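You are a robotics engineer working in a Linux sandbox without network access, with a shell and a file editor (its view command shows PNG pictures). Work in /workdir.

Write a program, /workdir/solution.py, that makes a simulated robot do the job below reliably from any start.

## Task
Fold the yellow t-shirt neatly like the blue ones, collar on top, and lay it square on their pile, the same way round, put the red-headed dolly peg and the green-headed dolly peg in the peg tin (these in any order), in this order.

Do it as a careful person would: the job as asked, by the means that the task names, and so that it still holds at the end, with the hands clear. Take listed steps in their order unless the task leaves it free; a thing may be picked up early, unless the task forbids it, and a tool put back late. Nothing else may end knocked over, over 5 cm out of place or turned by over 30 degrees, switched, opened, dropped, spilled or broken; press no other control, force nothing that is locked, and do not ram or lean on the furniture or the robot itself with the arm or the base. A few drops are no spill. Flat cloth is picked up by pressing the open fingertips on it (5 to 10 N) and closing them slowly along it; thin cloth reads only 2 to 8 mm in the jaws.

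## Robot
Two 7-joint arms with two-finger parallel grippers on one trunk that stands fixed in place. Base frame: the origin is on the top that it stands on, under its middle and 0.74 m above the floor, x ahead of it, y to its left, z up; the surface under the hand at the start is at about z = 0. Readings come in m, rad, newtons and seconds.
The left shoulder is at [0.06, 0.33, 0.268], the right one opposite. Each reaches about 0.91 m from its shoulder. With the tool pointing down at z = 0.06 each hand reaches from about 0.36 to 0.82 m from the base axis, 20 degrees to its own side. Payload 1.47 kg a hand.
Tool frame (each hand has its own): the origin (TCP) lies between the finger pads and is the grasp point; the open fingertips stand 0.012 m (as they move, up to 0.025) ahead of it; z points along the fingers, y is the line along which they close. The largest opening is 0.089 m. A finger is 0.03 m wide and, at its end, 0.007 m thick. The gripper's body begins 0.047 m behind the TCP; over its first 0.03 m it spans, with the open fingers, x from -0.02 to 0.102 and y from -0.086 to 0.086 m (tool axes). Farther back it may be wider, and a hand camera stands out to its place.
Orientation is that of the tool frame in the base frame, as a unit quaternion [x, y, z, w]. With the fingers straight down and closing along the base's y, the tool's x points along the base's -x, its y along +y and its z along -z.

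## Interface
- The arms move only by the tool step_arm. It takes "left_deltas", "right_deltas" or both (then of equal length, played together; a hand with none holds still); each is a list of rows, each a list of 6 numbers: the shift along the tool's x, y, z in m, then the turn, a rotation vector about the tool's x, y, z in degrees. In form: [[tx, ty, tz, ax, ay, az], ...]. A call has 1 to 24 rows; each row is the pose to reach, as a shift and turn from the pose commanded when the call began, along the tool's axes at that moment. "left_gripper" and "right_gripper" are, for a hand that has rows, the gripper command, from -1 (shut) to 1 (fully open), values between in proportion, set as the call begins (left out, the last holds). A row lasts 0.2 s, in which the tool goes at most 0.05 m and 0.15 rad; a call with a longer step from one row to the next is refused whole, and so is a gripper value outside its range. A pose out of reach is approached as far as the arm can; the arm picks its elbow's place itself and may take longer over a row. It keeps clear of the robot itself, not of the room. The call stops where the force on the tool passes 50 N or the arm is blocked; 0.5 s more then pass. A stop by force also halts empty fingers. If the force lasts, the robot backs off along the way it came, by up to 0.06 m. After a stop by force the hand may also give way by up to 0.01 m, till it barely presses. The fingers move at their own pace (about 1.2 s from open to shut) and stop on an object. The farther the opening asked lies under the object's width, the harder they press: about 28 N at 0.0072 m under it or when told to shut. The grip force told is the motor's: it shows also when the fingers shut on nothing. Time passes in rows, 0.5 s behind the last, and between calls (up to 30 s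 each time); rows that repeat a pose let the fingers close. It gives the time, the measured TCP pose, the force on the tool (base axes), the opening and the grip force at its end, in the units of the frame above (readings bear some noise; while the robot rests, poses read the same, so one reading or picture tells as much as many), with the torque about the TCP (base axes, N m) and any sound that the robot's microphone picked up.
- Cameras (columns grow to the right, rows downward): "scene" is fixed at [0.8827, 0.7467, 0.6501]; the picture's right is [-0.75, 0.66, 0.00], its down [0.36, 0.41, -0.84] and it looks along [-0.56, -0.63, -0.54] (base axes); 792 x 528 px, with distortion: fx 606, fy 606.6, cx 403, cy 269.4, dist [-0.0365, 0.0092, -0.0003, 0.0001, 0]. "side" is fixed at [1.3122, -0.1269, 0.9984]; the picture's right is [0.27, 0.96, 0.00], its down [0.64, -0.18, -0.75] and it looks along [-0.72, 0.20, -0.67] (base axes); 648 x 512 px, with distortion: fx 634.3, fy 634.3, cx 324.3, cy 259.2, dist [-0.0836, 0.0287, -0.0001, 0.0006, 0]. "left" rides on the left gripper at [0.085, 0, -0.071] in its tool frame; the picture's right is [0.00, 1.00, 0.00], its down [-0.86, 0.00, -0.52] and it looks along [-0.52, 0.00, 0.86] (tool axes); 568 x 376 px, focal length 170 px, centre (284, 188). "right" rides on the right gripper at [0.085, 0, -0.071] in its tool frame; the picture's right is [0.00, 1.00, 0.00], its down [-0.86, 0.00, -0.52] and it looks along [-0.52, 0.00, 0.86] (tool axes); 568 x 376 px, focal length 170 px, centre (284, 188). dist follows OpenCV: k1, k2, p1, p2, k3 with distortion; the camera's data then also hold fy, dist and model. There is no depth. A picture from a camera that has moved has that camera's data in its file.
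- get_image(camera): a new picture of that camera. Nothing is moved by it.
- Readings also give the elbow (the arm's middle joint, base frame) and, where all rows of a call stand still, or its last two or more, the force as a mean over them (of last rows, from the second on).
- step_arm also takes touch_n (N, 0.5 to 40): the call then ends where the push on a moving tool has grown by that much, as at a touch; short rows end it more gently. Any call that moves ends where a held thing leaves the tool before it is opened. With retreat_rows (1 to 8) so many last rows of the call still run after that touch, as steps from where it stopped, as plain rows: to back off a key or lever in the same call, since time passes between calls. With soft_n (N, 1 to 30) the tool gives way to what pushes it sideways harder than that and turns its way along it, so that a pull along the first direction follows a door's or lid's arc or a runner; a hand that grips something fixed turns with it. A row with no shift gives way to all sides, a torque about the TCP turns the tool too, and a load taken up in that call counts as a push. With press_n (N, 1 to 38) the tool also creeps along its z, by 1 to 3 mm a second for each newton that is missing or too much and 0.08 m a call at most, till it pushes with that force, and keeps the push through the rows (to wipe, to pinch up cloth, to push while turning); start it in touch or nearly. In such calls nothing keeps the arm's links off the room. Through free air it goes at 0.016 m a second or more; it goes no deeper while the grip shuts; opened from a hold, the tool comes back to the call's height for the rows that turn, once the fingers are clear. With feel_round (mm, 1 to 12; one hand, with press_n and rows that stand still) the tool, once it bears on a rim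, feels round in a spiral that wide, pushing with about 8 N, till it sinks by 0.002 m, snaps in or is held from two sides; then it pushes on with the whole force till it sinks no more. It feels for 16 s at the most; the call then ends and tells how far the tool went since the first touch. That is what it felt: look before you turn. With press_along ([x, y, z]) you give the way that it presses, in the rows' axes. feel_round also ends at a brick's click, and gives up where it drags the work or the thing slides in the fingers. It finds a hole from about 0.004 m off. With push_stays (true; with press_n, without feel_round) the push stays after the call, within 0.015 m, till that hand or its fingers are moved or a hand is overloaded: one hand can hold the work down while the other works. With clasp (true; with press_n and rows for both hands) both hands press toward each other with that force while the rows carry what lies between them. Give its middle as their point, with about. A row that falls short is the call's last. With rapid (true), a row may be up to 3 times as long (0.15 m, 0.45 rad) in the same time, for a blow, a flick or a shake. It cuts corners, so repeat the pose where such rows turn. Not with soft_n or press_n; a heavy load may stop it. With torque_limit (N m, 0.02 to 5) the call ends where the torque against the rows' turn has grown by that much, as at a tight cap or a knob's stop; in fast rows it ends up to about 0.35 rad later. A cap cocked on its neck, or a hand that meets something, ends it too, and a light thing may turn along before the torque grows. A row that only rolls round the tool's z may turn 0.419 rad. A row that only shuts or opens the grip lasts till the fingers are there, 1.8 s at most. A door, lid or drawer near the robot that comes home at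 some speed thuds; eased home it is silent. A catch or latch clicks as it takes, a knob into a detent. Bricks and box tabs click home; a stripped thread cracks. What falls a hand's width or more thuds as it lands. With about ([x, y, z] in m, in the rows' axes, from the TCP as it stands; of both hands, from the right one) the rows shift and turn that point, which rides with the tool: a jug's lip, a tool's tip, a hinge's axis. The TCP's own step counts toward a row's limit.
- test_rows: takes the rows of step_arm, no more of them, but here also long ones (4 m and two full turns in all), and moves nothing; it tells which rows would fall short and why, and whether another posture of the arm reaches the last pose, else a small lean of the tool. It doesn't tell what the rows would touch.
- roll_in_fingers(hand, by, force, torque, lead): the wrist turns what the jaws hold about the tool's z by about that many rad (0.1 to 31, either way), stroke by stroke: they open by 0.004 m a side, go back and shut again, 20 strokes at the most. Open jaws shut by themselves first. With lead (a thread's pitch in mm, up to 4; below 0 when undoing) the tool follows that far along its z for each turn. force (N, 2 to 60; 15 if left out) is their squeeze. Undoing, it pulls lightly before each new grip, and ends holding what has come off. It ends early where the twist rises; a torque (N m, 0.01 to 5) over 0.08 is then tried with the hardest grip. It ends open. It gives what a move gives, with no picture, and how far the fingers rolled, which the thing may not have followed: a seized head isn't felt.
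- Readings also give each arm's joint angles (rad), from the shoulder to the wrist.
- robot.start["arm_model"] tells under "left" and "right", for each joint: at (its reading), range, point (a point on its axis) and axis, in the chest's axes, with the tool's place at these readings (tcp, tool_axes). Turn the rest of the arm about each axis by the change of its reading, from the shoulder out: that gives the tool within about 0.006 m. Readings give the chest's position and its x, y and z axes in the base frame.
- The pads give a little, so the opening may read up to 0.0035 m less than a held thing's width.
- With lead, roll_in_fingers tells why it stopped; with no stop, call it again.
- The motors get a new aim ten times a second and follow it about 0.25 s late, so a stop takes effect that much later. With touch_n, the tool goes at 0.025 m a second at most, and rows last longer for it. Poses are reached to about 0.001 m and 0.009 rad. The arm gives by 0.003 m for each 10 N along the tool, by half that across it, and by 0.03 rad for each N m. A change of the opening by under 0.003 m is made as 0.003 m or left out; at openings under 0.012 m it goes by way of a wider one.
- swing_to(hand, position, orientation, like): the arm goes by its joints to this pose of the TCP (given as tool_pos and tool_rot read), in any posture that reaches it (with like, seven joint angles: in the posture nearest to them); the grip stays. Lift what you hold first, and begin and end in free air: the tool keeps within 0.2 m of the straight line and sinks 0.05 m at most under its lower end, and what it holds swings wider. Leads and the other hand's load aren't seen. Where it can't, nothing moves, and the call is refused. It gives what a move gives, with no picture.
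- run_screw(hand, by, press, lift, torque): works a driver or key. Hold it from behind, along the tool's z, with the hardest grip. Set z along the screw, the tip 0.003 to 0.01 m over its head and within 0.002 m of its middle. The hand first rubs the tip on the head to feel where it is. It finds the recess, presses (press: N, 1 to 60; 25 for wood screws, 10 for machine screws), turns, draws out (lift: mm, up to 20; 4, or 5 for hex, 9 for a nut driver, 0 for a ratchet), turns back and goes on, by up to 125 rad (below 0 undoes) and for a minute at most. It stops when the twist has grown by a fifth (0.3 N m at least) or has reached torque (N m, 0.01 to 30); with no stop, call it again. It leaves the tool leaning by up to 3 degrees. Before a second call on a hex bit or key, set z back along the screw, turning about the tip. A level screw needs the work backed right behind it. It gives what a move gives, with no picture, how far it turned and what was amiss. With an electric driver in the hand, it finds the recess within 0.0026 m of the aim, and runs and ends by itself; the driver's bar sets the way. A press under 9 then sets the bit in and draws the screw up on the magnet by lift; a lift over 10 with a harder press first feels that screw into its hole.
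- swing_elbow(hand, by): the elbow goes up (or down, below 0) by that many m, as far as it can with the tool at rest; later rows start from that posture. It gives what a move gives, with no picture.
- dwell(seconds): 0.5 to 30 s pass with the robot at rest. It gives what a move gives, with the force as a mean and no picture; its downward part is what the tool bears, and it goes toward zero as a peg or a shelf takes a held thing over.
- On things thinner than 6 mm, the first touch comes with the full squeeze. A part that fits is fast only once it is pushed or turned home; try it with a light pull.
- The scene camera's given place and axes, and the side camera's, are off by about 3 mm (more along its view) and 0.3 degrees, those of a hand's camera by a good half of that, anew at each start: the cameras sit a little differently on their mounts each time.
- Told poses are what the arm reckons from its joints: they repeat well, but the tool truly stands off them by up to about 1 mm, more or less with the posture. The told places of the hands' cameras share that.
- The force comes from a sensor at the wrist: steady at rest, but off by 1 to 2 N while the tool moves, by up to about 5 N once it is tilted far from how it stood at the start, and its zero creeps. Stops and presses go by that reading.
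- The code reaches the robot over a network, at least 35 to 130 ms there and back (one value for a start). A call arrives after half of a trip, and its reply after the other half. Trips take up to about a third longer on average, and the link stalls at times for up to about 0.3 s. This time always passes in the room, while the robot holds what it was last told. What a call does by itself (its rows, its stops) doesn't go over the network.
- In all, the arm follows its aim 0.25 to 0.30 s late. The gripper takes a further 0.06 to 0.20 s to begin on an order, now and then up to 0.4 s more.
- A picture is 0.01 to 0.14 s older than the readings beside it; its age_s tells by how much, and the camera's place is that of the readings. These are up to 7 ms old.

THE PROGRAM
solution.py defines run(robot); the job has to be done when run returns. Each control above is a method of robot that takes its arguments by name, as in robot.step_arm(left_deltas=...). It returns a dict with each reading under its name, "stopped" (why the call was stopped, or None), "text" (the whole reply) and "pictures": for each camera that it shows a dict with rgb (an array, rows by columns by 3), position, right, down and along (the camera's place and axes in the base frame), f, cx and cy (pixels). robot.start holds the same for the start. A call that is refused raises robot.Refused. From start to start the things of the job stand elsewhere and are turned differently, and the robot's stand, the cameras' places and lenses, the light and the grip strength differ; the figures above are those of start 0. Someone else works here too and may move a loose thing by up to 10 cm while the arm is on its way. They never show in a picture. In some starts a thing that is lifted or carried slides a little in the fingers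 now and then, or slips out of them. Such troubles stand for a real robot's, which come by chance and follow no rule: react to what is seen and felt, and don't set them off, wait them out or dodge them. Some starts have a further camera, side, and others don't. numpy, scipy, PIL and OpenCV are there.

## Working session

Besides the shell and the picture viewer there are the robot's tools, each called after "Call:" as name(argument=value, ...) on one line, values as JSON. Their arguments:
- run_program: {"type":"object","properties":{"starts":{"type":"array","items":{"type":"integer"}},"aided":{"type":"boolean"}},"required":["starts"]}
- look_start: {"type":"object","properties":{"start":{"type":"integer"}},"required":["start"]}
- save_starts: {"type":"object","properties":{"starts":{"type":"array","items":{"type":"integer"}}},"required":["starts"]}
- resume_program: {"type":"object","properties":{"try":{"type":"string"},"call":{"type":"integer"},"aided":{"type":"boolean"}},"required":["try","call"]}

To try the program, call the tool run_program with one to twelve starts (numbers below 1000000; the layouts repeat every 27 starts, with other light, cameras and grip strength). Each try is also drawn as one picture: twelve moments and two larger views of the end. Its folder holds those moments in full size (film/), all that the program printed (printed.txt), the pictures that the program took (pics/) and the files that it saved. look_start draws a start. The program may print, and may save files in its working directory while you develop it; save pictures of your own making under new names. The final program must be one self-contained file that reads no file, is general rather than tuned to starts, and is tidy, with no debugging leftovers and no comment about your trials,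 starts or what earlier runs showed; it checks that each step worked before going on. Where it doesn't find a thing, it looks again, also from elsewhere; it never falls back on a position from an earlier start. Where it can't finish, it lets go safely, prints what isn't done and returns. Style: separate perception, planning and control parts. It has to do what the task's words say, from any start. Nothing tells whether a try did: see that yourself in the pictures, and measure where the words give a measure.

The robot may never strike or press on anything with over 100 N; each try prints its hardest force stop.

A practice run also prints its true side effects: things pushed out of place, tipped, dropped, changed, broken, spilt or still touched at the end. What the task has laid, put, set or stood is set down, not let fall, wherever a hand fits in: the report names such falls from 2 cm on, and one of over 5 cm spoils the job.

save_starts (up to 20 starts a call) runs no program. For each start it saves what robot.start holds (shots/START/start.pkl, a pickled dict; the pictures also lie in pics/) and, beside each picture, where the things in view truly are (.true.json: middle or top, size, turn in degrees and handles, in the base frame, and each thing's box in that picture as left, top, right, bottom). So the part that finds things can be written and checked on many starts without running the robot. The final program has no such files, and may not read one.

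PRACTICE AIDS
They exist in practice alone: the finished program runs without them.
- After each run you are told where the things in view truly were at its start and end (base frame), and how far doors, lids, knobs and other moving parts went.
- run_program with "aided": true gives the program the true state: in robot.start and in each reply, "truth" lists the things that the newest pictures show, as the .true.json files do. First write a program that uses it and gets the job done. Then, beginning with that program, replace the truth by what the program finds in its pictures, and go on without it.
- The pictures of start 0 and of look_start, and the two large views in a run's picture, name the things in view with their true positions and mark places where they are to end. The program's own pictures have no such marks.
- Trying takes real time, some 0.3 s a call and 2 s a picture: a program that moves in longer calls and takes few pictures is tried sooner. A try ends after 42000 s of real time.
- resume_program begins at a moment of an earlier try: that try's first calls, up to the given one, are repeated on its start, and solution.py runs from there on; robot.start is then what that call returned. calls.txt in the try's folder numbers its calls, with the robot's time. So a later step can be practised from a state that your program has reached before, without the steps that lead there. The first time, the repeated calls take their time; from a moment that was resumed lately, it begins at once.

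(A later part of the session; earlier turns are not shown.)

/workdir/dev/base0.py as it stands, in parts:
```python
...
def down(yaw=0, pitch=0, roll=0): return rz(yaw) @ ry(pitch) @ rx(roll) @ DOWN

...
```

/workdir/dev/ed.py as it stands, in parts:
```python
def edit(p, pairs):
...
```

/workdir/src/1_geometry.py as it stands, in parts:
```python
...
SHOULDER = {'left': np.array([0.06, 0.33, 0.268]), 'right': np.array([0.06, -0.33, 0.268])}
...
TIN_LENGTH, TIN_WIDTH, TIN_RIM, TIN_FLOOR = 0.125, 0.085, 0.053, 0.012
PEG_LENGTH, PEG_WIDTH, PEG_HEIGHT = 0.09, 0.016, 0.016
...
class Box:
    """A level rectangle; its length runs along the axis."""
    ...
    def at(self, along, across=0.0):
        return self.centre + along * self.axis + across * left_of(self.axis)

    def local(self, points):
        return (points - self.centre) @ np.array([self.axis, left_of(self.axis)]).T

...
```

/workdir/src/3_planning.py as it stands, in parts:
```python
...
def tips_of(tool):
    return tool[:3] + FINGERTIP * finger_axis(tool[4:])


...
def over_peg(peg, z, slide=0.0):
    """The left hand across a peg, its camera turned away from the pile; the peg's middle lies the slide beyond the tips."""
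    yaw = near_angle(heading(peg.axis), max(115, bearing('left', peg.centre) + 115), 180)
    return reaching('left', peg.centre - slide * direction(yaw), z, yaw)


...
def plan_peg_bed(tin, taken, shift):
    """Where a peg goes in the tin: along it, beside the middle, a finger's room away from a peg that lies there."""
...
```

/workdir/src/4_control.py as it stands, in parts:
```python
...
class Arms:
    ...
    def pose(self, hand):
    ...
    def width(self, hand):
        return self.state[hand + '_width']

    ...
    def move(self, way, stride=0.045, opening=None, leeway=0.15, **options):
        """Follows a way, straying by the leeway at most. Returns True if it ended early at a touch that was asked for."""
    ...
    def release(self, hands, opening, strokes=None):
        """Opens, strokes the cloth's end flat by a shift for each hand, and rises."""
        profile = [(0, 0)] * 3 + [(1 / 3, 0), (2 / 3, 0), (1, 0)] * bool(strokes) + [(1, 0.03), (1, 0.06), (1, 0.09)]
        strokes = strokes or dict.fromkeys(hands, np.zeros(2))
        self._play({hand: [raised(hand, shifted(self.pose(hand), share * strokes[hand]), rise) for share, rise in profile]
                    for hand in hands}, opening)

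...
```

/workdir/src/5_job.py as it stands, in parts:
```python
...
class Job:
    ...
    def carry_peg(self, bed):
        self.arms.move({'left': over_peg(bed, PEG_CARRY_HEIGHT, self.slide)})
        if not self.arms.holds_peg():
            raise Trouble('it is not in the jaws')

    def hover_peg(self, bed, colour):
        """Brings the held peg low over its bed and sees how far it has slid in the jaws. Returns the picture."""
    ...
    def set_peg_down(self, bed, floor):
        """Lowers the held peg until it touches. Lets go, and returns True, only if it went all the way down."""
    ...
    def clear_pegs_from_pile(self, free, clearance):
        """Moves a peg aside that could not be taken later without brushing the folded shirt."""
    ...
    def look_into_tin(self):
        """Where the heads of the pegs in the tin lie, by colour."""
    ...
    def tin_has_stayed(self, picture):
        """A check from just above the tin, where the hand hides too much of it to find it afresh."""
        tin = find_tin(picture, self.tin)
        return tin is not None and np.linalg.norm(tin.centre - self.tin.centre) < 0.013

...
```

```bash
cd /workdir && cat src/3_planning.py src/4_control.py
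```

```text
# ======================================================================================= planning
# Heights here are those of the fingertips. A way maps each hand that moves to its list of poses.

NARROW, MEDIUM, WIDE = 0.03, 0.035, 0.045  # openings for pinching cloth
PEG_OPENING = 0.028
PINCH_HEIGHT = 0.006
PEG_CARRY_HEIGHT = TIN_RIM + 0.07  # clears the rim even with a peg that hangs by its end
PEG_HOVER_HEIGHT = TIN_RIM + 0.022
GRIP_SPAN = 0.14  # between the hands on the shoulders
HEM_INSET = 0.038  # from the hem to the grip that folds a side in
# The room that a pinch needs beside the low things on the left (1) and the basket on the right (-1):
HAND_ROOM = {1: 0.04, -1: 0.09}  # with the jaws opening toward them
FLAT_ROOM = {1: 0.018, -1: 0.048}  # with the hand's flat side toward them


def finger_axis(lean):
    tip = np.radians(np.hypot(*lean))
    return np.append(np.radians(lean) * np.sinc(tip / np.pi), -np.cos(tip))


def tips_at(xy, z, yaw, lean=(0, 0)):
    """The pose that puts the fingertips at a place."""
    return pose(xy, z, yaw, lean) - np.append(FINGERTIP * finger_axis(lean), [0, 0, 0])


def tips_of(tool):
    return tool[:3] + FINGERTIP * finger_axis(tool[4:])


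def strain(hand, tool):
    """How far the wrist would lie outside the range that the arm covers well; 0 within it."""
    fingers = finger_axis(tool[4:])
    flange = tool[:3] - 0.247 * fingers - SHOULDER[hand]
    outward = flange * [1, 1, 0]
    span = np.linalg.norm(flange - 0.076 * unit(outward - (outward @ fingers) * fingers))
    return max(span - 0.642, 0.148 - span, 0.165 - np.linalg.norm(outward), 0.0)


def easiest(hand, options):
    """The first of the poses that is within reach, or else the one that is nearest to it."""
    tried = []
    for tool in options:
        tried.append(tool)
        if strain(hand, tool) == 0:
            return tool
    return min(tried, key=lambda tool: strain(hand, tool))


def reaching(hand, xy, z, yaw, lean=(0, 0)):
    """Fingertips at a place, leaned from or toward the shoulder as far as the arm's reach asks for."""
    outward = direction(bearing(hand, xy))
    radial = np.dot(lean, outward)
    sideways = lean - radial * outward
    is_far = np.linalg.norm(xy - SHOULDER[hand][:2]) > 0.45
    leans = np.arange(radial, 66, 1.5) if is_far else np.arange(radial, -36, -1.5)
    fade = 15 if is_far else np.inf
    return easiest(hand, (tips_at(xy, z, yaw, tip * outward + sideways * max(0, 1 - abs(tip - radial) / fade))
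                          for tip in leans))


def pinching(hand, xy, yaw, tip=0, surface=0.0):
    """A pose just over flat cloth. It only tips about the line of closing, so that both fingers bear."""
    tips = sorted(range(-25, 23), key=lambda other: abs(other - tip))
    return easiest(hand, (tips_at(xy, surface + PINCH_HEIGHT + 0.015 * abs(np.sin(np.radians(tip))), yaw,
                                  tip * direction(yaw)) for tip in tips))


def raised(hand, tool, rise):
    """The pose lifted, and drawn in toward the shoulder if it would get out of reach."""
    lifted = shifted(tool, z=rise)
    return shifted(lifted, min(0, strain(hand, tool) - strain(hand, lifted)) * direction(bearing(hand, tool)))


def usable_yaw(hand, xy, yaw):
    """The nearest yaw that keeps the wrist's last joint off its stop."""
    return bearing(hand, xy) + np.clip((yaw - bearing(hand, xy)) % 360, 20, 340)


def overhead(hand, xy, wide=False):
    """A pose from which the hand's camera looks down on a place."""
    return reaching(hand, xy - 0.03 * AHEAD, 0.335 if wide else 0.25, 180, (15 if wide else 22, 0))


def aside(hand, others):
    """A waiting pose that leaves the other hand room for its poses."""
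    side = 1 if hand == 'left' else -1
    y = side * max([0.05 * side + 0.25] + [side * tool[1] + 0.3 for tool in others])
    return pose((0.35, y), 0.27, 180)


def as_way(moments):
    """Turns a list of simultaneous poses into a way."""
    return {hand: [moment[hand] for moment in moments] for hand in moments[0]}


def apart(axis, distance):
    """A shift for each hand, out to its own side of an axis."""
    return {'left': distance * left_of(axis), 'right': -distance * left_of(axis)}


def room(obstacles, origin, way, half_width=0.05):
    """How far it is from the origin to the first obstacle in a lane along the given way."""
    along, across = Box(origin, way, 0, 0).local(obstacles).T
    return along[(along > 0) & (np.abs(across) < half_width)].min(initial=0.4)


def plan_hem_place(table_end, obstacles):
    """Where the middle of the hem goes so that the flat shirt is clear of things and well within reach."""
    def merit(hem):
        body = Box(hem - SHIRT_LENGTH / 2 * AHEAD, AHEAD, SHIRT_LENGTH, SHIRT_WIDTH)
        sleeves = Box(hem - [0.31, 0.012], AHEAD, 0.17, 0.455)  # with room for the hand on the basket's side
        clearance = min(body.distance(obstacles).min(initial=0.032) - 0.012, sleeves.distance(obstacles).min(initial=0.02))
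        grips = [pinching('right', hem - [0.335, 0.185], 180), pinching('left', hem - [HEM_INSET, 0.15], 180)]
        cramp = sum(strain(hand, grip) + 0.0005 * np.hypot(*grip[4:]) for hand, grip in zip(HANDS[::-1], grips))
        return (clearance - cramp - max(0.0, hem[0] + 0.04 - table_end) - 0.05 * abs(hem[1] + 0.04)
                - 0.1 * abs(hem[0] - 0.545))

    return max((np.array([x, y]) for x in (0.52, 0.53, 0.545, 0.56) for y in np.arange(-0.12, 0.041, 0.01)), key=merit)


def plan_stretch_lane(hem, obstacles):
    """The y along which the shirt is first laid down. It tends to hang a little left of the hands."""
    left, right = (room(obstacles, hem - 0.08 * AHEAD, side * left_of(AHEAD), 0.13) for side in (1, -1))
    beside_hand = room(obstacles, np.array([0.29, hem[1]]), -left_of(AHEAD), 0.09)
    return max(hem[1] + (left - right) / 2 - 0.02, hem[1] - beside_hand + 0.245, -0.1)


def plan_sleeve_grip(hand, tip, outward):
    """A pinch on a corner that sticks out of the heap, and the pose from which the hand slides in."""
    depth, turn, run_up = (0.038, 180, 0.05) if hand == 'left' else (0.022, -90, 0.005)
    xy = tip - depth * outward
    grip = pinching(hand, xy, usable_yaw(hand, xy, heading(outward) + turn))
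    return grip, shifted(grip, run_up * outward, 0.014)


def is_cramped(grip, obstacles):
    """Whether the right hand lacks the room for a grip, so near to its shoulder, the trunk or the basket."""
    return (strain('right', grip) > 0 or np.linalg.norm(grip[:2]) < 0.15
            or np.linalg.norm(obstacles - grip[:2], axis=1).min(initial=1) < 0.085)


def side_by_side(x, y, z, span, yaws=(180, 180), lean=(0, 0)):
    return {hand: reaching(hand, np.array([x, y + side * span / 2]), z, yaw, lean)
            for hand, side, yaw in zip(HANDS, (1, -1), yaws)}


def plan_lift_by_sleeves(grips, y, yaws):
    """Lifts the heap clear, a little toward the open, and hangs it up between the hands."""
    hung, lifted = side_by_side(0.42, y, 0.335, 0.36, yaws), {}
    for hand, grip in grips.items():
        lifted[hand] = reaching(hand, (0.8 * tips_of(grip) + 0.2 * tips_of(hung[hand]))[:2], 0.145, grip[3])
    return as_way([lifted, hung])


def plan_lay_by_sleeves(y, span, table_end, yaws):
    """Lowers the hanging shirt toward the robot, so that it lands on its front with the hem far."""
    back = max(0.0, 0.53 - table_end)
    profile = ((0.585, 0.305, 15, 0), (0.535, 0.245, 10, 0), (0.33, 0.075, 0, 0), (0.24, 0.045, 0, 0.06))
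    return as_way([side_by_side(x - back, y, z, span - slack, yaws, (lean, 0)) for x, z, lean, slack in profile])


def plan_hem_grips(hem, obstacles):
    """Grips on both ends of the hem, or as near to them as there is room, and their distances from its middle."""
    middle, grips, reaches = hem.at(-0.017), {}, []
    for hand, side in zip(HANDS, (1, -1)):
        outward = side * left_of(hem.axis)
        reaches.append(min(hem.width / 2 - NARROW / 2, room(obstacles, middle, outward) - HAND_ROOM[side]))
        grips[hand] = pinching(hand, middle + reaches[-1] * outward, heading(hem.axis) + 180)
    return grips, reaches


def plan_lay_by_hem(hem, span):
    """Lowers the shirt that hangs by its hem away from the robot, so that the collar lands near."""
    profile = ((0.43, 0.405), (0.39, 0.355), (0.09, 0.065), (0.02, 0.01))
    return as_way([side_by_side(hem[0] - back, hem[1], z, span) for back, z in profile])


def turn_over(start, end, low):
    """Share of the way, place and height along which a flap is turned over without being pulled."""
    radius = np.linalg.norm(end - start) / 2
    profile = ((0.2, 0.55, 0.004), (0.5, 0.87, 0.007), (0.8, 0.52, 0.014), (1, 0, 0.02), (1, 0, low))
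    return [(share, start + share * (end - start), rise * radius + extra) for share, rise, extra in profile]


def plan_side_fold(cloth, body, side, half_width, table_end, obstacles):
    """Grips on the sleeve and the hem of one side (1 is left), the way that folds them in, and the strokes after it."""
    outward = side * left_of(body.axis)
    hem_inset = max(HEM_INSET, body.at(body.length / 2, side * SHIRT_WIDTH / 2)[0] - table_end + 0.03)
    places = (0.1 - body.length / 2, body.length / 2 - hem_inset)
    grips, way, strokes = {}, {}, {}
    for hand, along in zip(HANDS[::side], places):
        middle = body.at(along)
        edge, space = extent(cloth.points, middle, outward), room(obstacles, middle, outward)
        # What lies beyond the grip is not turned over, and has to end up inside the strip all the same.
        if space - HAND_ROOM[side] > min(edge - 0.019, (edge + half_width) / 2 + 0.023):
            grip = min(edge - 0.011, space - HAND_ROOM[side])
            yaw, tip, loss, stroke = heading(body.axis) + 180, 0, 0.031, 0.03
        else:
            grip = min(edge - 0.015, space - FLAT_ROOM[side])
            yaw, tip, loss, stroke = heading(outward), 8, 0.07, 0.0
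        end = min(2 * half_width - grip + loss, half_width - (edge - grip) - 0.005)
        grips[hand] = pinching(hand, middle + grip * outward, yaw, tip)
        way[hand] = [tips_at(xy, z, yaw, grips[hand][4:])
                     for _, xy, z in turn_over(middle + grip * outward, middle + end * outward, 0.016)]
        strokes[hand] = -np.clip(end + 0.01, 0, stroke) * outward
    return grips, way, strokes


def plan_half_fold(cloth, body, length):
    """Grips on both shoulders, and the way that lays them over the hem for a packet of this length."""
    shoulders, hem = (np.clip(cross_section(cloth, body, along)[0], -0.015, 0.015)
                      for along in (0.05 - body.length / 2, body.length / 2 - 0.04))
    lanes = {hand: body.at(0, shoulders + side * GRIP_SPAN / 2) for hand, side in zip(HANDS, (1, -1))}
    depth = np.mean([extent(cloth.points, lane, -body.axis) for lane in lanes.values()]) - MEDIUM / 2 + 0.003
    tail = body.length / 2 - depth + MEDIUM / 2
    end = (2 * length - body.length / 2 - tail + 0.01) * body.axis + (hem - shoulders) * left_of(body.axis)
    # The jaws lie along the slope of the shoulders; the hands lean alike, to keep clear of each other.
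    yaws = {'left': heading(body.axis) + 250, 'right': heading(body.axis) + 110}
    grips = {'right': pinching('right', lanes['right'] - depth * body.axis, yaws['right'], 4)}
    grips['left'] = pinching('left', lanes['left'] - depth * body.axis, yaws['left'],
                             max(4, 2 - grips['right'][4:] @ direction(yaws['right'])))
    way = {}
    for hand, side in zip(HANDS, (1, -1)):
        way[hand] = []
        for share, xy, z in turn_over(lanes[hand] - depth * body.axis, lanes[hand] + end, 0.014):
            yaw = yaws[hand] + 40 * side * share
            tip = (1 - share) * grips[hand][4:] @ direction(yaws[hand]) + 6 * share
            way[hand].append(reaching(hand, xy, z, yaw, tip * direction(yaw) - 15 * max(0, 2 * share - 1) * body.axis))
    return grips, way


def plan_spin(packet, goal):
    """A press on the middle of the packet, and the way that slides it to the goal and turns it there."""
    turn = near_angle(heading(goal.axis) - heading(packet.axis), 0)
    yaw = near_angle(heading(packet.axis) + turn / 2, bearing('right', packet.centre) + 180, 180) - turn / 2
    way = [tips_at(goal.centre, 0.0, yaw + share * turn) for share in (0.15, 0.6, 1)]
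    return tips_at(packet.centre, 0.0, yaw), way


class Carry:
    """Takes the packet by both sides, just inside the hem that is hidden underneath, and lays it down elsewhere.

    The pinched ridges stiffen the packet, so that its fold hangs DROOP below the hands and well over LEAD ahead.
    """

    HIGH, DROOP, LEAD = 0.2, 0.09, 0.058
    SHALLOW_BITE, DEEP_BITE = 0.0275, 0.046

    def __init__(self, cloth, packet, hem_width, least_bite):
        self.packet = packet
        self.top = top_length(cloth, packet)
        self.hang = SHIRT_LENGTH - FOLD_LOSS - self.top - 0.024  # from the fold to the grips
        offset, width = cross_section(cloth, packet, packet.length / 2 - self.hang)
        self.middle = packet.at(packet.length / 2 - self.hang, offset)
        # The jaws meet this far inside the edges: the narrower the hem, the deeper they have to reach for it.
        self.bite = min(max((width - hem_width) / 2 + 0.026, least_bite), self.DEEP_BITE)
        self.span, self.opening = width - 2 * self.bite, self.bite + 0.0175
        # Each hand moves in as it shuts and out as it opens, so that the cloth between them is neither strained nor rucked.
        self.inward = self.bite + 0.006 - self.opening / 2

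    def beside(self, middle, axis, z, wider=0.0, lean=8):
        """Both hands on either side of a place, leaning apart so as to keep clear of each other."""
        lean = max(lean, 8 + 280 * (0.12 - self.span))
        return {hand: reaching(hand, middle + (self.span / 2 + wider) * outward, z, heading(axis) + 180, -lean * outward)
                for hand, outward in apart(axis, 1).items()}

    def pair(self, middle, axis, z):
        """Both hands beside a place, or as much short of it as the arms' utmost reach asks for."""
        for short in np.arange(0, 0.1, 0.002):
            poses = self.beside(middle - short * axis, axis, z)
            if all(strain(hand, tool) < 0.006 for hand, tool in poses.items()):
                break
        return poses

    def grips(self):
        """The outer fingers stand on the table beside the packet, to scoop up all of its layers."""
        return self.beside(self.middle, self.packet.axis, 0.01, self.inward, 13)

    def squeeze(self):
        return apart(self.packet.axis, -self.inward)

    def spread(self, place):
        return apart(place.axis, self.inward + 0.008)

    def lift(self):
        return as_way([self.pair(self.middle + ahead * self.packet.axis, self.packet.axis, z)
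                       for ahead, z in ((0.03, self.DROOP), (0.07, self.HIGH))])

    def goal_on(self, pile):
        """The middle of the pile, or as near to it as the right arm can set the fold down."""
        wanted = pile.at(self.top / 2 - self.LEAD)
        reached = tips_of(self.pair(wanted, pile.axis, PILE_TOP + self.DROOP)['right'])[:2]
        return Box(pile.at(min(0.0, (reached - wanted) @ pile.axis + 0.019)), pile.axis, 0, 0)

    def cross(self, start, goal):
        """From a place in the air to where the fold hangs just beyond its place on the goal."""
        end = goal.at(self.top / 2 - self.LEAD)
        return as_way([self.pair(start + share * (end - start), goal.axis, self.HIGH) for share in np.linspace(0, 1, 7)[1:]])

    def lay(self, goal, surface):
        """Sets the fold down and draws the packet out flat, until it lies centred on the goal."""
        profile = ((self.LEAD, self.DROOP), (self.hang - 0.024, 0.05), (self.hang - 0.008, 0.028), (self.hang - 0.003, 0.012))
        return as_way([self.pair(goal.at(self.top / 2 - back), goal.axis, surface + rise) for back, rise in profile])


def misfit(cloth, packet, pile):
    """How far the packet overhangs the pile and falls short of its edges at the worst, and the shift that centres it."""
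    half = np.array([pile.length, pile.width]) / 2
    low, high = np.percentile(pile.local(cloth.points), [0.3, 99.7], axis=0)
    low[0] = min(low[0], pile.local(packet.at(packet.length / 2 - top_length(cloth, packet)))[0])
    beyond = np.append(high - half, -low - half)
    return beyond.max(), -beyond.min(), pile.centre - pile.at(*(low + high) / 2)


def plan_corner_stroke(cloth, pile):
    """The poses that stroke out the ruck behind a corner of the fold that has landed short, or None if neither has."""
    middle = pile.local(cloth.points)[:, 1].mean()
    reach = {side: extent(cloth.points, pile.at(0, middle + side * 0.072), pile.axis) for side in (1, -1)}
    side = min(reach, key=reach.get)
    lag = reach[-side] - reach[side]
    if not 0.009 < lag < 0.05 or reach[side] > pile.length / 2 - 0.018:
        return None
    start = pile.at(reach[side] - 0.05, middle + side * 0.055)
    end = start + min(1.8 * lag, 0.035) * pile.axis
    return [reaching('left', xy, PILE_TOP + rise, heading(pile.axis) + 180)
            for xy, rise in ((start, 0.09), (start, 0.018), (end, 0.018), (end, 0.09))]


def plan_tug(cloth, packet, shift):
    """A pinch round the closed edge that leads when the packet on the pile is shifted, and the way that pulls it."""
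    outward = max((packet.axis, left_of(packet.axis), -left_of(packet.axis)), key=lambda edge: edge @ shift)
    if outward @ shift < max(0.01, 0.6 * np.linalg.norm(shift)):
        return None
    xy = packet.centre + (extent(cloth.points, packet.centre, outward) - WIDE / 2 + 0.004) * outward
    grip = pinching('left', xy, near_angle(heading(outward) + 90, 135, 180), surface=PILE_TOP + 0.004)
    pull = shift - 0.004 * outward
    return {'left': grip}, {'left': [shifted(grip, z=0.016), shifted(grip, pull, 0.016), shifted(grip, pull, 0.004)]}


def over_peg(peg, z, slide=0.0):
    """The left hand across a peg, its camera turned away from the pile; the peg's middle lies the slide beyond the tips."""
    yaw = near_angle(heading(peg.axis), max(115, bearing('left', peg.centre) + 115), 180)
    return reaching('left', peg.centre - slide * direction(yaw), z, yaw)


def crowds_pile(peg, pile):
    """Whether the hand, taking this peg, would brush a shirt that lies on the pile."""
    knuckles = np.array([peg.at(along, across) for along in (-0.018, 0.018) for across in (-0.05, 0, 0.05)])
    return pile.distance(knuckles).min() < 0.006


def plan_peg_rest(free, clearance, hem, pile, tin):
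    """A place on the bare table near the tin where a peg is in nobody's way, or None."""
    reach = np.linalg.norm(free - SHOULDER['left'][:2], axis=1)
    good = (clearance > 0.052) & (reach > 0.23) & (reach < 0.62) & (pile.distance(free) > 0.08)
    good &= np.abs(free[:, 1] - hem[1]) > 0.3
    if not good.any():
        return None
    return Box(free[good][tin.distance(free[good]).argmin()], left_of(AHEAD), PEG_LENGTH, PEG_WIDTH)


def plan_peg_bed(tin, taken, shift):
    """Where a peg goes in the tin: along it, beside the middle, a finger's room away from a peg that lies there."""
    across = 0.015 * np.sign(left_of(tin.axis) @ (tin.centre - SHOULDER['left'][:2]))
    if taken:
        other = tin.local(taken[0])[1]
        across = np.clip(other - 0.033 * np.sign(other), -0.016, 0.016)
    return Box(tin.at(shift, across), tin.axis, PEG_LENGTH, PEG_WIDTH)


# ======================================================================================== control

JAW_PACE = 0.0158  # how far the jaws open or shut in one row


class Arms:
    """Moves both arms through poses and reports what they hold."""

    def __init__(self, robot):
        self.robot = robot
        self.state = robot.start

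    def pose(self, hand):
        position = np.array(self.state[hand + '_tool_pos'])
        rotation = Rotation.from_quat(self.state[hand + '_tool_rot'])
        fingers = rotation.apply([0, 0, 1])
        lean = direction(heading(fingers)) * np.degrees(np.arccos(np.clip(-fingers[2], -1, 1)))
        yaw = heading((lean_rotation(lean).inv() * rotation).apply([-1, 0, 0]))
        last_joint = np.degrees(self.state[hand + '_joint angles'][6]) * (1 if hand == 'left' else -1)
        return pose(position, position[2], near_angle(yaw, bearing(hand, position) + 180 + last_joint), lean)

    def between_hands(self):
        return np.mean([tips_of(self.pose(hand))[:2] for hand in HANDS], axis=0)

    def width(self, hand):
        return self.state[hand + '_width']

    def push(self, hand):
        return self.state[hand + '_contact_force'][2]

    def holds_cloth(self, hand):
        return 0.001 < self.width(hand) < 0.018

    def holds_peg(self):
        return 0.009 < self.width('left') < 0.022

    def photo(self, hand):
        return self.robot.get_image(camera=hand)['pictures'][hand]

    def _step(self, rows, opening, **options):
        for hand, deltas in rows.items():
            options[hand + '_deltas'] = np.asarray(deltas, float).tolist()
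            if opening is not None:
                options[hand + '_gripper'] = 2 * opening / FULL_OPENING - 1
        self.state = self.robot.step_arm(**options)
        return self.state['stopped']

    def _commanded(self, hand):
        """The commanded pose, which lies below the measured one while the hand presses."""
        return shifted(self.pose(hand), z=-0.0004 * self.push(hand) if self.push(hand) > 3 else 0.0)

    def _deltas(self, hand, poses):
        start = self._commanded(hand)
        back = orientation(start).inv()
        return [np.append(back.apply(tool[:3] - start[:3]), (back * orientation(tool)).as_rotvec(degrees=True))
                for tool in poses]

    def _play(self, rows, opening, **options):
        """One call with a row for each pose."""
        stopped = self._step({hand: self._deltas(hand, poses) for hand, poses in rows.items()}, opening, **options)
        if stopped:
            raise Trouble(stopped)

    def _rows(self, way, stride, turn):
        """Cuts a way into rows, equally many for all hands. Yaws go round the last joint's stop."""
        legs = {hand: [self.pose(hand)] + [pose(tool, tool[2], near_angle(tool[3], bearing(hand, tool) + 180), tool[4:])
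                                           for tool in poses] for hand, poses in way.items()}
        rows = {hand: [] for hand in way}
        count = len(next(iter(way.values())))
        for leg, longest in enumerate(np.broadcast_to(stride, count)):
            moves = {hand: poses[leg + 1] - poses[leg] for hand, poses in legs.items()}
            parts = max(max(np.linalg.norm(move[:3]) / longest, 1.1 * np.radians(np.linalg.norm(move[3:])) / turn)
                        for move in moves.values())
            shares = np.linspace(0, 1, max(1, int(np.ceil(parts))) + 1)[1:]
            for hand, move in moves.items():
                rows[hand] += [legs[hand][leg] + share * move for share in shares]
        return rows

    def move(self, way, stride=0.045, opening=None, leeway=0.15, **options):
        """Follows a way, straying by the leeway at most. Returns True if it ended early at a touch that was asked for."""
        way = {hand: poses if isinstance(poses, list) else [poses] for hand, poses in way.items()}
        turn = 0.4 if options.get('rapid') else 0.14
        for _ in range(8):
            rows = self._rows(way, stride, turn)
            stopped = self._step({hand: self._deltas(hand, poses[:24]) for hand, poses in rows.items()},
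                                 opening, **options)
            if stopped and 'touch_n' in options:
                return True
            if stopped:
                raise Trouble(stopped)
            # A call also ends at a row that falls short: go on with the rows after it.
            gaps = sum(np.linalg.norm((np.array(poses[:24]) - self.pose(hand)) * [1, 1, 1, 2e-3, 2e-3, 2e-3], axis=1)
                       for hand, poses in rows.items())
            done = len(gaps) if gaps[-1] < 0.012 * len(way) else gaps.argmin() + 2
            way, stride = {hand: poses[done:] for hand, poses in rows.items()}, np.max(stride)
            if gaps.min() > leeway or (gaps[-1] > 0.04 and not any(way.values())):
                break
            if not any(way.values()):
                return False
        raise Trouble('a hand cannot reach its place')

    def travel(self, way, opening=None):
        self.move(way, 0.11, opening, rapid=True)

    def swing(self, hand, tool):
        """Goes to a pose in the arm's plain elbow-up posture."""
        side, turn = (1 if hand == 'left' else -1), bearing(hand, tool)
        like = [-side * np.radians(turn), -0.2, 0, 1.7, 0, 1.4, side * np.radians(near_angle(tool[3] - turn - 180, 0))]
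        try:
            self.state = self.robot.swing_to(hand=hand, position=tool[:3].tolist(), like=[float(q) for q in like],
                                             orientation=orientation(tool).as_quat().tolist())
        except self.robot.Refused:
            self.move({hand: tool})

    def stay(self, hands, rows, opening=None, **options):
        stopped = self._step({hand: np.zeros((rows, 6)) for hand in hands}, opening, **options)
        if stopped:
            raise Trouble(stopped)

    def press(self, grips, opening, force, run_up=None):
        """Comes down on the given poses and presses the fingertips on what lies there."""
        last = run_up or {hand: shifted(grip, z=0.03) for hand, grip in grips.items()}
        way = {hand: [raised(hand, last[hand], rise) for rise in (0.1, 0.04, 0)] + [grips[hand]] for hand in grips}
        self.move(way, [0.1, 0.06, 0.04, 0.025], opening, rapid=True)
        for _ in range(3):
            self.stay(grips, 3, press_n=force)
            if all(self.push(hand) > force - 3 for hand in grips):
                return
        raise Trouble('the fingertips found nothing to press on')

    def pinch(self, grips, opening, run_up=None):
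        self.press(grips, opening, 7, run_up)
        self.stay(grips, 1, opening=0)
        self.check_cloth(grips)

    def _shift_with_jaws(self, shifts, travel, opening, extra_rows=0):
        """Shifts each hand in the time that its jaws take for their travel. A hand that is rolled keeps its lower finger level."""
        shares = np.minimum(JAW_PACE / travel * np.arange(1, np.ceil(travel / JAW_PACE) + extra_rows + 1), 1)
        rises = {hand: opening / 2 * max(0.0, abs(orientation(self.pose(hand)).apply([0, 1, 0])[2]) - 0.25) for hand in shifts}
        self._play({hand: [shifted(self._commanded(hand), share * shift, share * rises[hand]) for share in shares]
                    for hand, shift in shifts.items()}, opening)

    def pinch_edges(self, grips, opening, squeeze):
        """Pinches thick edges, each hand moving by its squeeze as it shuts."""
        self.press(grips, opening, 6)
        self._shift_with_jaws(squeeze, opening, 0, 4)
        self.check_cloth(grips)

    def release_edges(self, opening, spread):
        self._shift_with_jaws(spread, opening, opening)
        self.release(spread, opening)

    def check_cloth(self, hands):
        if not all(self.holds_cloth(hand) for hand in hands):
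            raise Trouble('the cloth is not in the jaws')

    def carry_cloth(self, way, stride=0.045, **options):
        self.move(way, stride, leeway=0.025, **options)
        self.check_cloth(way)

    def release(self, hands, opening, strokes=None):
        """Opens, strokes the cloth's end flat by a shift for each hand, and rises."""
        profile = [(0, 0)] * 3 + [(1 / 3, 0), (2 / 3, 0), (1, 0)] * bool(strokes) + [(1, 0.03), (1, 0.06), (1, 0.09)]
        strokes = strokes or dict.fromkeys(hands, np.zeros(2))
        self._play({hand: [raised(hand, shifted(self.pose(hand), share * strokes[hand]), rise) for share, rise in profile]
                    for hand in hands}, opening)

    def let_go(self):
        """Sets down whatever is held, opens and rises."""
        holding = [hand for hand in HANDS if 0.001 < self.width(hand) < 0.024]
        down = {hand: shifted(self.pose(hand), z=0.015 - tips_of(self.pose(hand))[2]) for hand in holding}
        high = {hand: shifted(tool, z=0.09) for hand, tool in down.items() if self.pose(hand)[2] > tool[2] + 0.09}
        if high:
            self.move(high)
        if down:
            self.move(down, touch_n=4)
        self.release([hand for hand in HANDS if hand in holding or self.pose(hand)[2] < 0.15] or HANDS, MEDIUM)
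```

```bash
cd /workdir && cat src/5_job.py
```

```text
# ============================================================================================ job

class Job:
    """The steps of the job. Each looks first, acts, and is checked by the next look."""

    def __init__(self, robot):
        self.robot = robot
        self.arms = Arms(robot)
        self.table_end = self.obstacles = self.hem_place = self.pile = self.tin = None
        self.cloth = None  # as last seen; None once it has been touched
        self.cloth_place, self.cloth_is_wide = None, False
        self.hem_width = SHIRT_WIDTH / 2  # of the layer that is hidden under the packet
        self.least_bite = Carry.SHALLOW_BITE
        self.held_head = self.slide = 0.0  # where a held peg's head is from its middle, and its middle from the fingertips

    # ------------------------------------------------------------------------------------ looking

    def search(self, hand, find, what, first, wide=False):
        """Looks down on the first place, then on others, until find makes something of a picture."""
        others = [(0.45, 0.3), (0.3, 0.42), (0.55, 0.15), (0.35, 0.1)]
        for index, place in enumerate([first] + [np.array(other) * (1, 1 if hand == 'left' else -0.5) for other in others]):
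            self.look_from({hand: overhead(hand, place, wide or index > 0)})
            found = find(self.arms.photo(hand))
            if found is not None:
                return found
        raise Trouble(f'{what} cannot be found')

    def look_from(self, views):
        """Brings hands to viewing poses; a hand that has none steps aside."""
        goals = {hand: views.get(hand, aside(hand, views.values())) for hand in HANDS}
        way = {hand: goal for hand, goal in goals.items() if np.linalg.norm(self.arms.pose(hand)[:3] - goal[:3]) > 0.01}
        if way:
            self.arms.travel(way, None if self.arms.holds_peg() else FULL_OPENING)

    def survey(self):
        self.arms.swing('left', pose((0.36, 0.36), 0.36, 180, (20, 0)))
        self.arms.swing('right', pose((0.29, -0.1), 0.38, 180, (20, 0)))
        left, right = self.arms.photo('left'), self.arms.photo('right')
        self.table_end, self.obstacles = find_room(right)
        self.hem_place = plan_hem_place(self.table_end, self.obstacles)
        cloth = find_cloth(right, 0.02)
        self.cloth_place = self.hem_place - 0.2 * AHEAD if cloth is None else cloth.points.mean(axis=0)
        self.pile = find_pile(left) or self.search('left', find_pile, 'the pile', np.array([0.45, 0.48]))
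        self.look_at_pile()
        self.tin = find_tin(left) or self.search('left', find_tin, 'the tin', np.array([0.4, 0.25]))
        return find_free_table(left)

    def look_at_cloth(self):
        """The shirt as it lies now, seen from nearly straight above it."""
        for _ in range(3):
            if self.cloth is not None:
                break
            on_pile = self.pile.distance(self.cloth_place) < 0.03
            height = PILE_TOP + 0.012 if on_pile else 0.005 if self.cloth_is_wide else 0.01
            cloth = self.search('left' if self.cloth_place[1] > 0.15 else 'right', lambda picture: find_cloth(picture, height),
                                'the yellow shirt', self.cloth_place, self.cloth_is_wide)
            low, high = cloth.points.min(axis=0), cloth.points.max(axis=0)
            is_wide = (high - low).max() > 0.33
            if np.linalg.norm((low + high) / 2 - self.cloth_place) < 0.09 and is_wide <= self.cloth_is_wide:
                self.cloth = cloth
            self.cloth_place, self.cloth_is_wide = (low + high) / 2, is_wide
        if self.cloth is None:
            raise Trouble('the yellow shirt cannot be seen whole')
        return self.cloth

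    def look_at_pile(self):
        for _ in range(3):
            earlier, self.pile = self.pile, self.search('left', find_pile, 'the pile', self.pile.centre)
            if np.linalg.norm(self.pile.centre - earlier.centre) < 0.04:
                break

    # -------------------------------------------------------------------------------------- shirt

    def achieve(self, is_done, act, tries=3):
        """Acts on the shirt until it is seen to be as wanted. Returns whether it is."""
        for _ in range(tries):
            cloth = self.look_at_cloth()
            if is_done(cloth):
                return True
            self.cloth = None
            try:
                if act(cloth) is False:
                    return False
            except (Trouble, self.robot.Refused) as trouble:
                print(f'A move on the shirt failed: {trouble}')
                self.arms.let_go()
        return is_done(self.look_at_cloth())

    def expect_cloth(self, place, is_wide):
        self.cloth_place, self.cloth_is_wide = place, is_wide

    def is_flat(self, cloth):
        body = find_body(cloth)
        return (body is not None and body.width > SHIRT_WIDTH - 0.05 and abs(heading(body.axis)) < 10
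                and cloth.area > 0.85 * SHIRT_LENGTH * SHIRT_WIDTH
                and np.linalg.norm(body.at(body.length / 2) - self.hem_place) < 0.045)

    def spread(self, cloth):
        """One move toward a flat shirt."""
        hem = find_hem(cloth)
        if hem is not None and hem.width > 0.22 and cloth.area > 0.06:
            return self.lay_by_hem(hem)
        right_tip, left_tip = find_tips(cloth)
        plans = {'left': plan_sleeve_grip('left', *left_tip), 'right': plan_sleeve_grip('right', *right_tip)}
        if is_cramped(plans['right'][0], self.obstacles):
            return self.drag_heap(*plans['left'])
        return self.stretch_by_sleeves(plans)

    def drag_heap(self, grip, run_up):
        """Pulls the heap into the open with the left hand."""
        self.look_from({'left': shifted(run_up, z=0.15)})
        self.arms.pinch({'left': grip}, NARROW, {'left': run_up})
        pull = np.array([0.45, self.hem_place[1] + 0.12]) - grip[:2]
        pull *= min(1, 0.16 / np.linalg.norm(pull))
        self.expect_cloth(self.cloth_place + 0.6 * pull, False)
        self.arms.carry_cloth({'left': [shifted(grip, 0.2 * pull, 0.009), shifted(grip, pull, 0.007)]}, 0.03)
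        self.arms.release(['left'], WIDE, {'left': 0.02 * unit(pull)})

    def stretch_by_sleeves(self, plans):
        """Takes the heap by the two corners that stick out of it, stretches it and lays it down."""
        arms, y, yaws = self.arms, plan_stretch_lane(self.hem_place, self.obstacles), (270, 180)
        arms.pinch({hand: grip for hand, (grip, _) in plans.items()}, NARROW,
                   {hand: run_up for hand, (_, run_up) in plans.items()})
        self.expect_cloth(np.array([0.34, y]), True)
        arms.carry_cloth(plan_lift_by_sleeves({hand: arms.pose(hand) for hand in HANDS}, y, yaws))
        span = self.stretch(side_by_side(0.42, y, 0.335, 0.52, yaws), 2.0)
        arms.carry_cloth(plan_lay_by_sleeves(y, span, self.table_end, yaws))
        arms.release(HANDS, WIDE)

    def stretch(self, poses, force):
        """Draws the hands apart until the cloth between them is taut. Returns a span just short of that."""
        self.arms.carry_cloth(poses, 0.01, touch_n=force)
        return tips_of(self.arms.pose('left'))[1] - tips_of(self.arms.pose('right'))[1] - 0.008

    def lay_by_hem(self, hem):
        """Hangs the shirt from the corners of its hem and lays it out flat, collar toward the robot."""
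        grips, (left, right) = plan_hem_grips(hem, self.obstacles)
        arms, place, span = self.arms, self.hem_place + [0, (left - right) / 2], left + right
        arms.pinch(grips, NARROW)
        self.expect_cloth(self.hem_place - SHIRT_LENGTH / 2 * AHEAD, True)
        arms.carry_cloth(as_way([side_by_side(hem.centre[0] - 0.14, (hem.centre[1] + place[1]) / 2, 0.275, span - 0.01),
                                 side_by_side(0.25, place[1], 0.425, span - 0.01)]))
        span = self.stretch(side_by_side(0.25, place[1], 0.425, span + 0.05), 1.5)
        arms.carry_cloth(plan_lay_by_hem(place, span))
        arms.release(HANDS, NARROW)

    def fold_side(self, side):
        """Folds one side in, so that the strip left is centred on the collar and as wide as the pile."""
        width = self.pile.width - 0.012

        def half_width(cloth, body):
            other = np.median(side_reach(cloth, body, -side))
            return width / 2 if other > width / 2 + 0.03 else np.clip(width - other, width / 2 - 0.012, width / 2 + 0.012)

        def is_done(cloth, tolerance=0.022):
            body = find_body(cloth)
            return body is not None and side_reach(cloth, body, side).max() < half_width(cloth, body) + tolerance

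        def fold(cloth):
            body = find_body(cloth)
            if body is None:
                return False
            grips, way, strokes = plan_side_fold(cloth, body, side, half_width(cloth, body), self.table_end, self.obstacles)
            self.arms.pinch(grips, NARROW)
            self.arms.carry_cloth(way, 0.03)
            self.arms.release(HANDS, MEDIUM, strokes)

        return self.achieve(is_done, fold) or is_done(self.look_at_cloth(), 0.04)

    def fold_in_half(self, cloth):
        body = find_body(cloth)
        if body is None:
            return False
        length = self.pile.length + 0.006
        grips, way = plan_half_fold(cloth, body, length)
        _, self.hem_width = cross_section(cloth, body, body.length / 2 - 0.022)
        self.arms.pinch(grips, MEDIUM)
        self.expect_cloth(body.at(length / 2 + 0.02), False)
        self.arms.carry_cloth(way, 0.04)
        self.arms.release(HANDS, NARROW, dict.fromkeys(HANDS, 0.045 * body.axis))

    def packet_place(self):
        """Where the packet is turned the pile's way round: on the open table, well inside its far edge."""
        return Box(np.array([min(0.42, self.table_end - 0.15), self.hem_place[1]]), self.pile.axis, 0, 0)

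    def spin(self, packet):
        """Presses on the packet's middle with spread fingers, and slides and turns it on the table."""
        grip, way = plan_spin(packet, self.packet_place())
        self.look_from({'right': shifted(grip, z=0.15)})
        self.arms.press({'right': grip}, FULL_OPENING, 5)
        self.expect_cloth(self.packet_place().centre, False)
        sunk = self.arms.pose('right')[2] - grip[2] - 0.0015
        self.arms.move({'right': [shifted(tool, z=sunk) for tool in way]}, 0.015, press_n=5)
        self.arms.move({'right': shifted(self.arms.pose('right'), z=0.09)})

    def bring_to_pile(self, cloth):
        """One move of the packet: a turn on the table, or the carry onto the pile."""
        packet = find_packet(cloth)
        if packet is None:
            return False
        if packet.axis @ self.pile.axis < np.cos(np.radians(20)):
            return self.spin(packet)
        self.look_at_pile()
        self.look_from({})
        return self.carry_to_pile(Carry(cloth, packet, self.hem_width, self.least_bite))

    def carry_to_pile(self, carry):
        arms, goal = self.arms, carry.goal_on(self.pile)
        arms.pinch_edges(carry.grips(), carry.opening, carry.squeeze())
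        if min(map(arms.width, HANDS)) < 0.0061 and carry.bite < Carry.DEEP_BITE - 0.006:
            print('A hand holds too few layers of the folded shirt: it is taken again, deeper.')
            self.least_bite = carry.bite + 0.009
            return arms.release_edges(carry.opening, carry.spread(carry.packet))
        arms.carry_cloth(carry.lift(), 0.035)
        try:
            arms.carry_cloth(carry.cross(arms.between_hands(), goal), 0.04)
        except Trouble:
            arms.move(carry.cross(arms.between_hands(), carry.packet))
            arms.move(carry.lay(carry.packet, 0.0), 0.025)
            raise
        self.expect_cloth(self.pile.centre, False)
        arms.carry_cloth(carry.lay(goal, PILE_TOP), 0.025)
        arms.release_edges(carry.opening, carry.spread(goal))

    def is_on_pile(self, cloth):
        packet = find_packet(cloth)
        return packet is not None and self.pile.distance(packet.centre) < 0

    def has_even_fold(self, cloth):
        return plan_corner_stroke(cloth, self.pile) is None

    def stroke_corner(self, cloth):
        above, *stroke = plan_corner_stroke(cloth, self.pile)
        self.arms.travel({'left': above}, 0.025)
        self.arms.move({'left': stroke}, [0.02, 0.008, 0.02])

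    def is_square_on_pile(self, cloth):
        packet = find_packet(cloth)
        if packet is None:
            return False
        overhang, shortfall, _ = misfit(cloth, packet, self.pile)
        return overhang < 0.022 and shortfall < 0.026

    def tug(self, cloth):
        packet = find_packet(cloth)
        if packet is None:
            return False
        plan = plan_tug(cloth, packet, misfit(cloth, packet, self.pile)[2])
        if plan is None:
            return False
        grips, way = plan
        self.arms.pinch(grips, WIDE)
        self.arms.carry_cloth(way, 0.012)
        self.arms.release(['left'], WIDE)

    def do_shirt(self):
        """Returns whether the shirt, once it is on the pile, also lies square on it."""
        for _ in range(2):
            if (self.achieve(self.is_flat, self.spread, 7) and self.fold_side(-1) and self.fold_side(1)
                    and self.achieve(lambda cloth: find_packet(cloth) is not None, self.fold_in_half)
                    and self.achieve(self.is_on_pile, self.bring_to_pile, 6)):
                self.achieve(self.has_even_fold, self.stroke_corner, 1)
                return self.achieve(self.is_square_on_pile, self.tug, 2)
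        raise Trouble('it would not fold')

    # --------------------------------------------------------------------------------------- pegs

    def peg_lookout(self):
        return self.tin.centre + 0.08 * AHEAD

    def pick_peg(self, peg, colour):
        """Takes a peg, after looking at it once more from right above."""
        arms = self.arms
        for _ in range(3):
            arms.travel({'left': over_peg(peg, 0.095)}, PEG_OPENING)
            earlier, peg = peg, find_peg(arms.photo('left'), colour, peg.centre)
            if peg is None:
                raise Trouble('it is no longer where it was seen')
            if np.linalg.norm(peg.centre - earlier.centre) < 0.015:
                break
        arms.move({'left': [over_peg(peg, 0.07), over_peg(peg, 0.034)]}, 0.03)
        arms.move({'left': over_peg(peg, -0.004)}, touch_n=4)
        if tips_of(arms.pose('left'))[2] > 0.019:
            raise Trouble('the fingers met something on the way down')
        arms.move({'left': shifted(arms.pose('left'), z=0.001)}, opening=0)
        self.held_head, self.slide = PEG_HEAD * np.sign(peg.axis @ direction(arms.pose('left')[3])), 0.0
        self.carry_peg(peg)

    def carry_peg(self, bed):
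        self.arms.move({'left': over_peg(bed, PEG_CARRY_HEIGHT, self.slide)})
        if not self.arms.holds_peg():
            raise Trouble('it is not in the jaws')

    def hover_peg(self, bed, colour):
        """Brings the held peg low over its bed and sees how far it has slid in the jaws. Returns the picture."""
        arms = self.arms
        self.carry_peg(bed)
        arms.move({'left': over_peg(bed, PEG_HOVER_HEIGHT, self.slide)}, touch_n=3.5)
        picture, tool = arms.photo('left'), arms.pose('left')
        head = find_held_head(picture, colour, tips_of(tool), tool[3])
        if head is not None:
            self.slide = np.clip(0.85 * (head - self.held_head), -PEG_HEAD, PEG_HEAD)  # a little less keeps the fingers off the walls
        return picture

    def set_peg_down(self, bed, floor):
        """Lowers the held peg until it touches. Lets go, and returns True, only if it went all the way down."""
        arms = self.arms
        arms.move({'left': [over_peg(bed, z, self.slide) for z in (tips_of(arms.pose('left'))[2], floor - 0.004)]}, touch_n=3.5)
        if tips_of(arms.pose('left'))[2] > floor + 0.024:
            return False
        arms.release(['left'], arms.width('left') + 0.008)
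        return True

    def clear_pegs_from_pile(self, free, clearance):
        """Moves a peg aside that could not be taken later without brushing the folded shirt."""
        for colour in PEG_COLOURS:
            peg = find_peg(self.search('left', lambda picture: picture, 'a view', self.peg_lookout()), colour)
            rest = plan_peg_rest(free, clearance, self.hem_place, self.pile, self.tin)
            if peg is not None and rest is not None and crowds_pile(peg, self.pile):
                clearance = np.minimum(clearance, rest.distance(free))
                try:
                    self.pick_peg(peg, colour)
                    self.hover_peg(rest, colour)
                    if not self.set_peg_down(rest, 0.0):
                        raise Trouble('something is in the way')
                except Trouble as trouble:
                    print(f'The {colour} peg could not be moved aside: {trouble}')
                    self.arms.let_go()

    def look_into_tin(self):
        """Where the heads of the pegs in the tin lie, by colour."""
        def tin_and_heads(picture):
            tin = find_tin(picture)
            if tin is None or np.linalg.norm(tin.centre - self.tin.centre) > 0.15:
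                return None
            return tin, heads_in_tin(picture, tin)

        self.tin, heads = self.search('left', tin_and_heads, 'the tin', self.peg_lookout())
        return heads

    def tin_has_stayed(self, picture):
        """A check from just above the tin, where the hand hides too much of it to find it afresh."""
        tin = find_tin(picture, self.tin)
        return tin is not None and np.linalg.norm(tin.centre - self.tin.centre) < 0.013

    def stow_peg(self, colour, heads):
        peg = self.search('left', lambda picture: find_peg(picture, colour), f'the {colour} peg', self.peg_lookout())
        self.pick_peg(peg, colour)
        # If the peg meets the rim with one end, the tin is found again and the peg is tried farther along it.
        for index, shift in enumerate((0, 0, 0.012, -0.012)):
            bed = plan_peg_bed(self.tin, [head for other, head in heads.items() if other != colour], shift)
            picture = self.hover_peg(bed, colour)
            if (index > 0 or self.tin_has_stayed(picture)) and self.set_peg_down(bed, TIN_FLOOR):
                return
            self.carry_peg(bed)
            heads = self.look_into_tin()
        self.carry_peg(peg)
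        raise Trouble('it does not go down into the tin')

    def do_pegs(self):
        tries = dict.fromkeys(PEG_COLOURS, 0)
        while True:
            heads = self.look_into_tin()
            missing = [colour for colour in PEG_COLOURS if colour not in heads]
            if not missing:
                return
            colour = min(missing, key=tries.get)
            if tries[colour] == 5:
                raise Trouble('not in the tin: the ' + ' and the '.join(missing) + ' peg')
            tries[colour] += 1
            try:
                self.stow_peg(colour, heads)
            except (Trouble, self.robot.Refused) as trouble:
                print(f'A try with the {colour} peg failed: {trouble}')
                self.arms.let_go()


def run(robot):
    job = Job(robot)
    undone = 'the yellow shirt is not folded on the pile, and the pegs are not in the tin'
    try:
        job.clear_pegs_from_pile(*job.survey())
        is_square = job.do_shirt()
        undone = 'the pegs are not both in the tin'
        job.do_pegs()
    except (Trouble, robot.Refused) as trouble:
        print(f'Not done: {undone} ({trouble}).')
        try:
            job.arms.let_go()
        except (Trouble, robot.Refused) as trouble:
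            print(f'The hands could not be cleared: {trouble}')
    else:
        print('Done: the yellow shirt lies folded on the pile, and both pegs are in the tin.' if is_square else
              'Not done: the yellow shirt does not lie square on the pile. Both pegs are in the tin.')
```

```bash
cd /workdir && cp -r src src_031 && cat dev/ed.py && cat dev/a_pegs.py && cat > tmp/e1.py <<'EOF'
import sys; sys.path.insert(0,'dev')
from ed import edit
edit('src/3_planning.py', [(('def plan_peg_bed(', "PEG_LENGTH, PEG_WIDTH)\n\n\n# ====="), None)] if False else [])
EOF
python3 - <<'EOF'
p='/workdir/src/3_planning.py'
s=open(p).read()
i=s.index('def plan_peg_bed(')
s=s[:i]+'''def plan_peg_bed(tin, taken, shift):
    """Where a peg passes the tin's rim, near the middle, and where it is laid: to one side, away from one that lies there."""
    side = -tin.local(taken[0] if taken else SHOULDER['left'][:2])[1]
    return [Box(tin.at(shift, np.copysign(across, side)), tin.axis, PEG_LENGTH, PEG_WIDTH) for across in (0.006, 0.016)]


'''
open(p,'w').write(s)
p='/workdir/src/5_job.py'
s=open(p).read()
old=s[s.index('    def set_peg_down('):s.index('    def clear_pegs_from_pile(')]
new='''    def set_peg_down(self, entry, bed, floor):
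        """Lowers the held peg until it touches. Lets go, and returns True, only if it went all the way down."""
        arms = self.arms
        stations = ((entry, tips_of(arms.pose('left'))[2]), (entry, floor + 0.03), (bed, floor + 0.021), (bed, floor - 0.004))
        arms.move({'left': [over_peg(place, z, self.slide) for place, z in stations]}, touch_n=3.5)
        if tips_of(arms.pose('left'))[2] > floor + 0.024:
            return False
        arms.release(['left'], arms.width('left') + 0.008)
        return True

'''
s=s.replace(old,new)
s=s.replace("self.set_peg_down(rest, 0.0)","self.set_peg_down(rest, rest, 0.0)")
old=s[s.index("            bed = plan_peg_bed("):s.index("            heads = self.look_into_tin()\n        self.carry_peg(peg)")]
new='''            entry, bed = plan_peg_bed(self.tin, [head for other, head in heads.items() if other != colour], shift)
            picture = self.hover_peg(entry, colour)
            if (index > 0 or self.tin_has_stayed(picture)) and self.set_peg_down(entry, bed, TIN_FLOOR):
                return
            self.carry_peg(entry)
'''
s=s.replace(old,new)
open(p,'w').write(s)
EOF
tail -c 900 src_031/3_planning.py | cat -A | tail -8; echo ----; tail -c 700 src/3_planning.py | cat -A | tail -8; head -5 src/4_control.py; cat dev/build.py
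```

```text
def edit(p, pairs):
    p='/workdir/'+p; s=open(p).read()
    for a,b in pairs:
        if isinstance(a,tuple):
            i=s.index(a[0]); j=s.index(a[1],i); s=s[:i]+b+s[j:]
        else:
            assert s.count(a)==1,(a,s.count(a)); s=s.replace(a,b)
    open(p,'w').write(s)
Job.do_shirt = lambda self: True
def run(robot):
    say('layout', layout_of(robot))
    _run(Spy(robot))
    """Where a peg goes in the tin: along it, beside the middle, a finger's room away from a peg that lies there."""$
    across = 0.015 * np.sign(left_of(tin.axis) @ (tin.centre - SHOULDER['left'][:2]))$
    if taken:$
        other = tin.local(taken[0])[1]$
        across = np.clip(other - 0.033 * np.sign(other), -0.016, 0.016)$
    return Box(tin.at(shift, across), tin.axis, PEG_LENGTH, PEG_WIDTH)$
$
$
----
$
$
def plan_peg_bed(tin, taken, shift):$
    """Where a peg passes the tin's rim, near the middle, and where it is laid: to one side, away from one that lies there."""$
    side = -tin.local(taken[0] if taken else SHOULDER['left'][:2])[1]$
    return [Box(tin.at(shift, np.copysign(across, side)), tin.axis, PEG_LENGTH, PEG_WIDTH) for across in (0.006, 0.016)]$
$
$
# ======================================================================================== control

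JAW_PACE = 0.0158  # how far the jaws open or shut in one row


"""build.py [addon.py]: solution.py = src (+ wrap + addon)"""
import sys,glob,json; sys.path.insert(0,'/workdir/dev')
s=''.join(open(f).read() for f in sorted(glob.glob('/workdir/src/[1-5]_*.py')))
if sys.argv[1:]:
    from data import T_of
    s+=open('/workdir/dev/wrap.py').read()+'TINS = '+json.dumps([T_of(L)['yellow t-shirt']['centre'][:2] for L in range(27)])+'\n'+open(sys.argv[1]).read()
compile(s,'s','exec'); open('/workdir/solution.py','w').write(s)
```

```bash
cd /workdir && python3 dev/build.py dev/a_pegs.py
```

```text
(no output)
```

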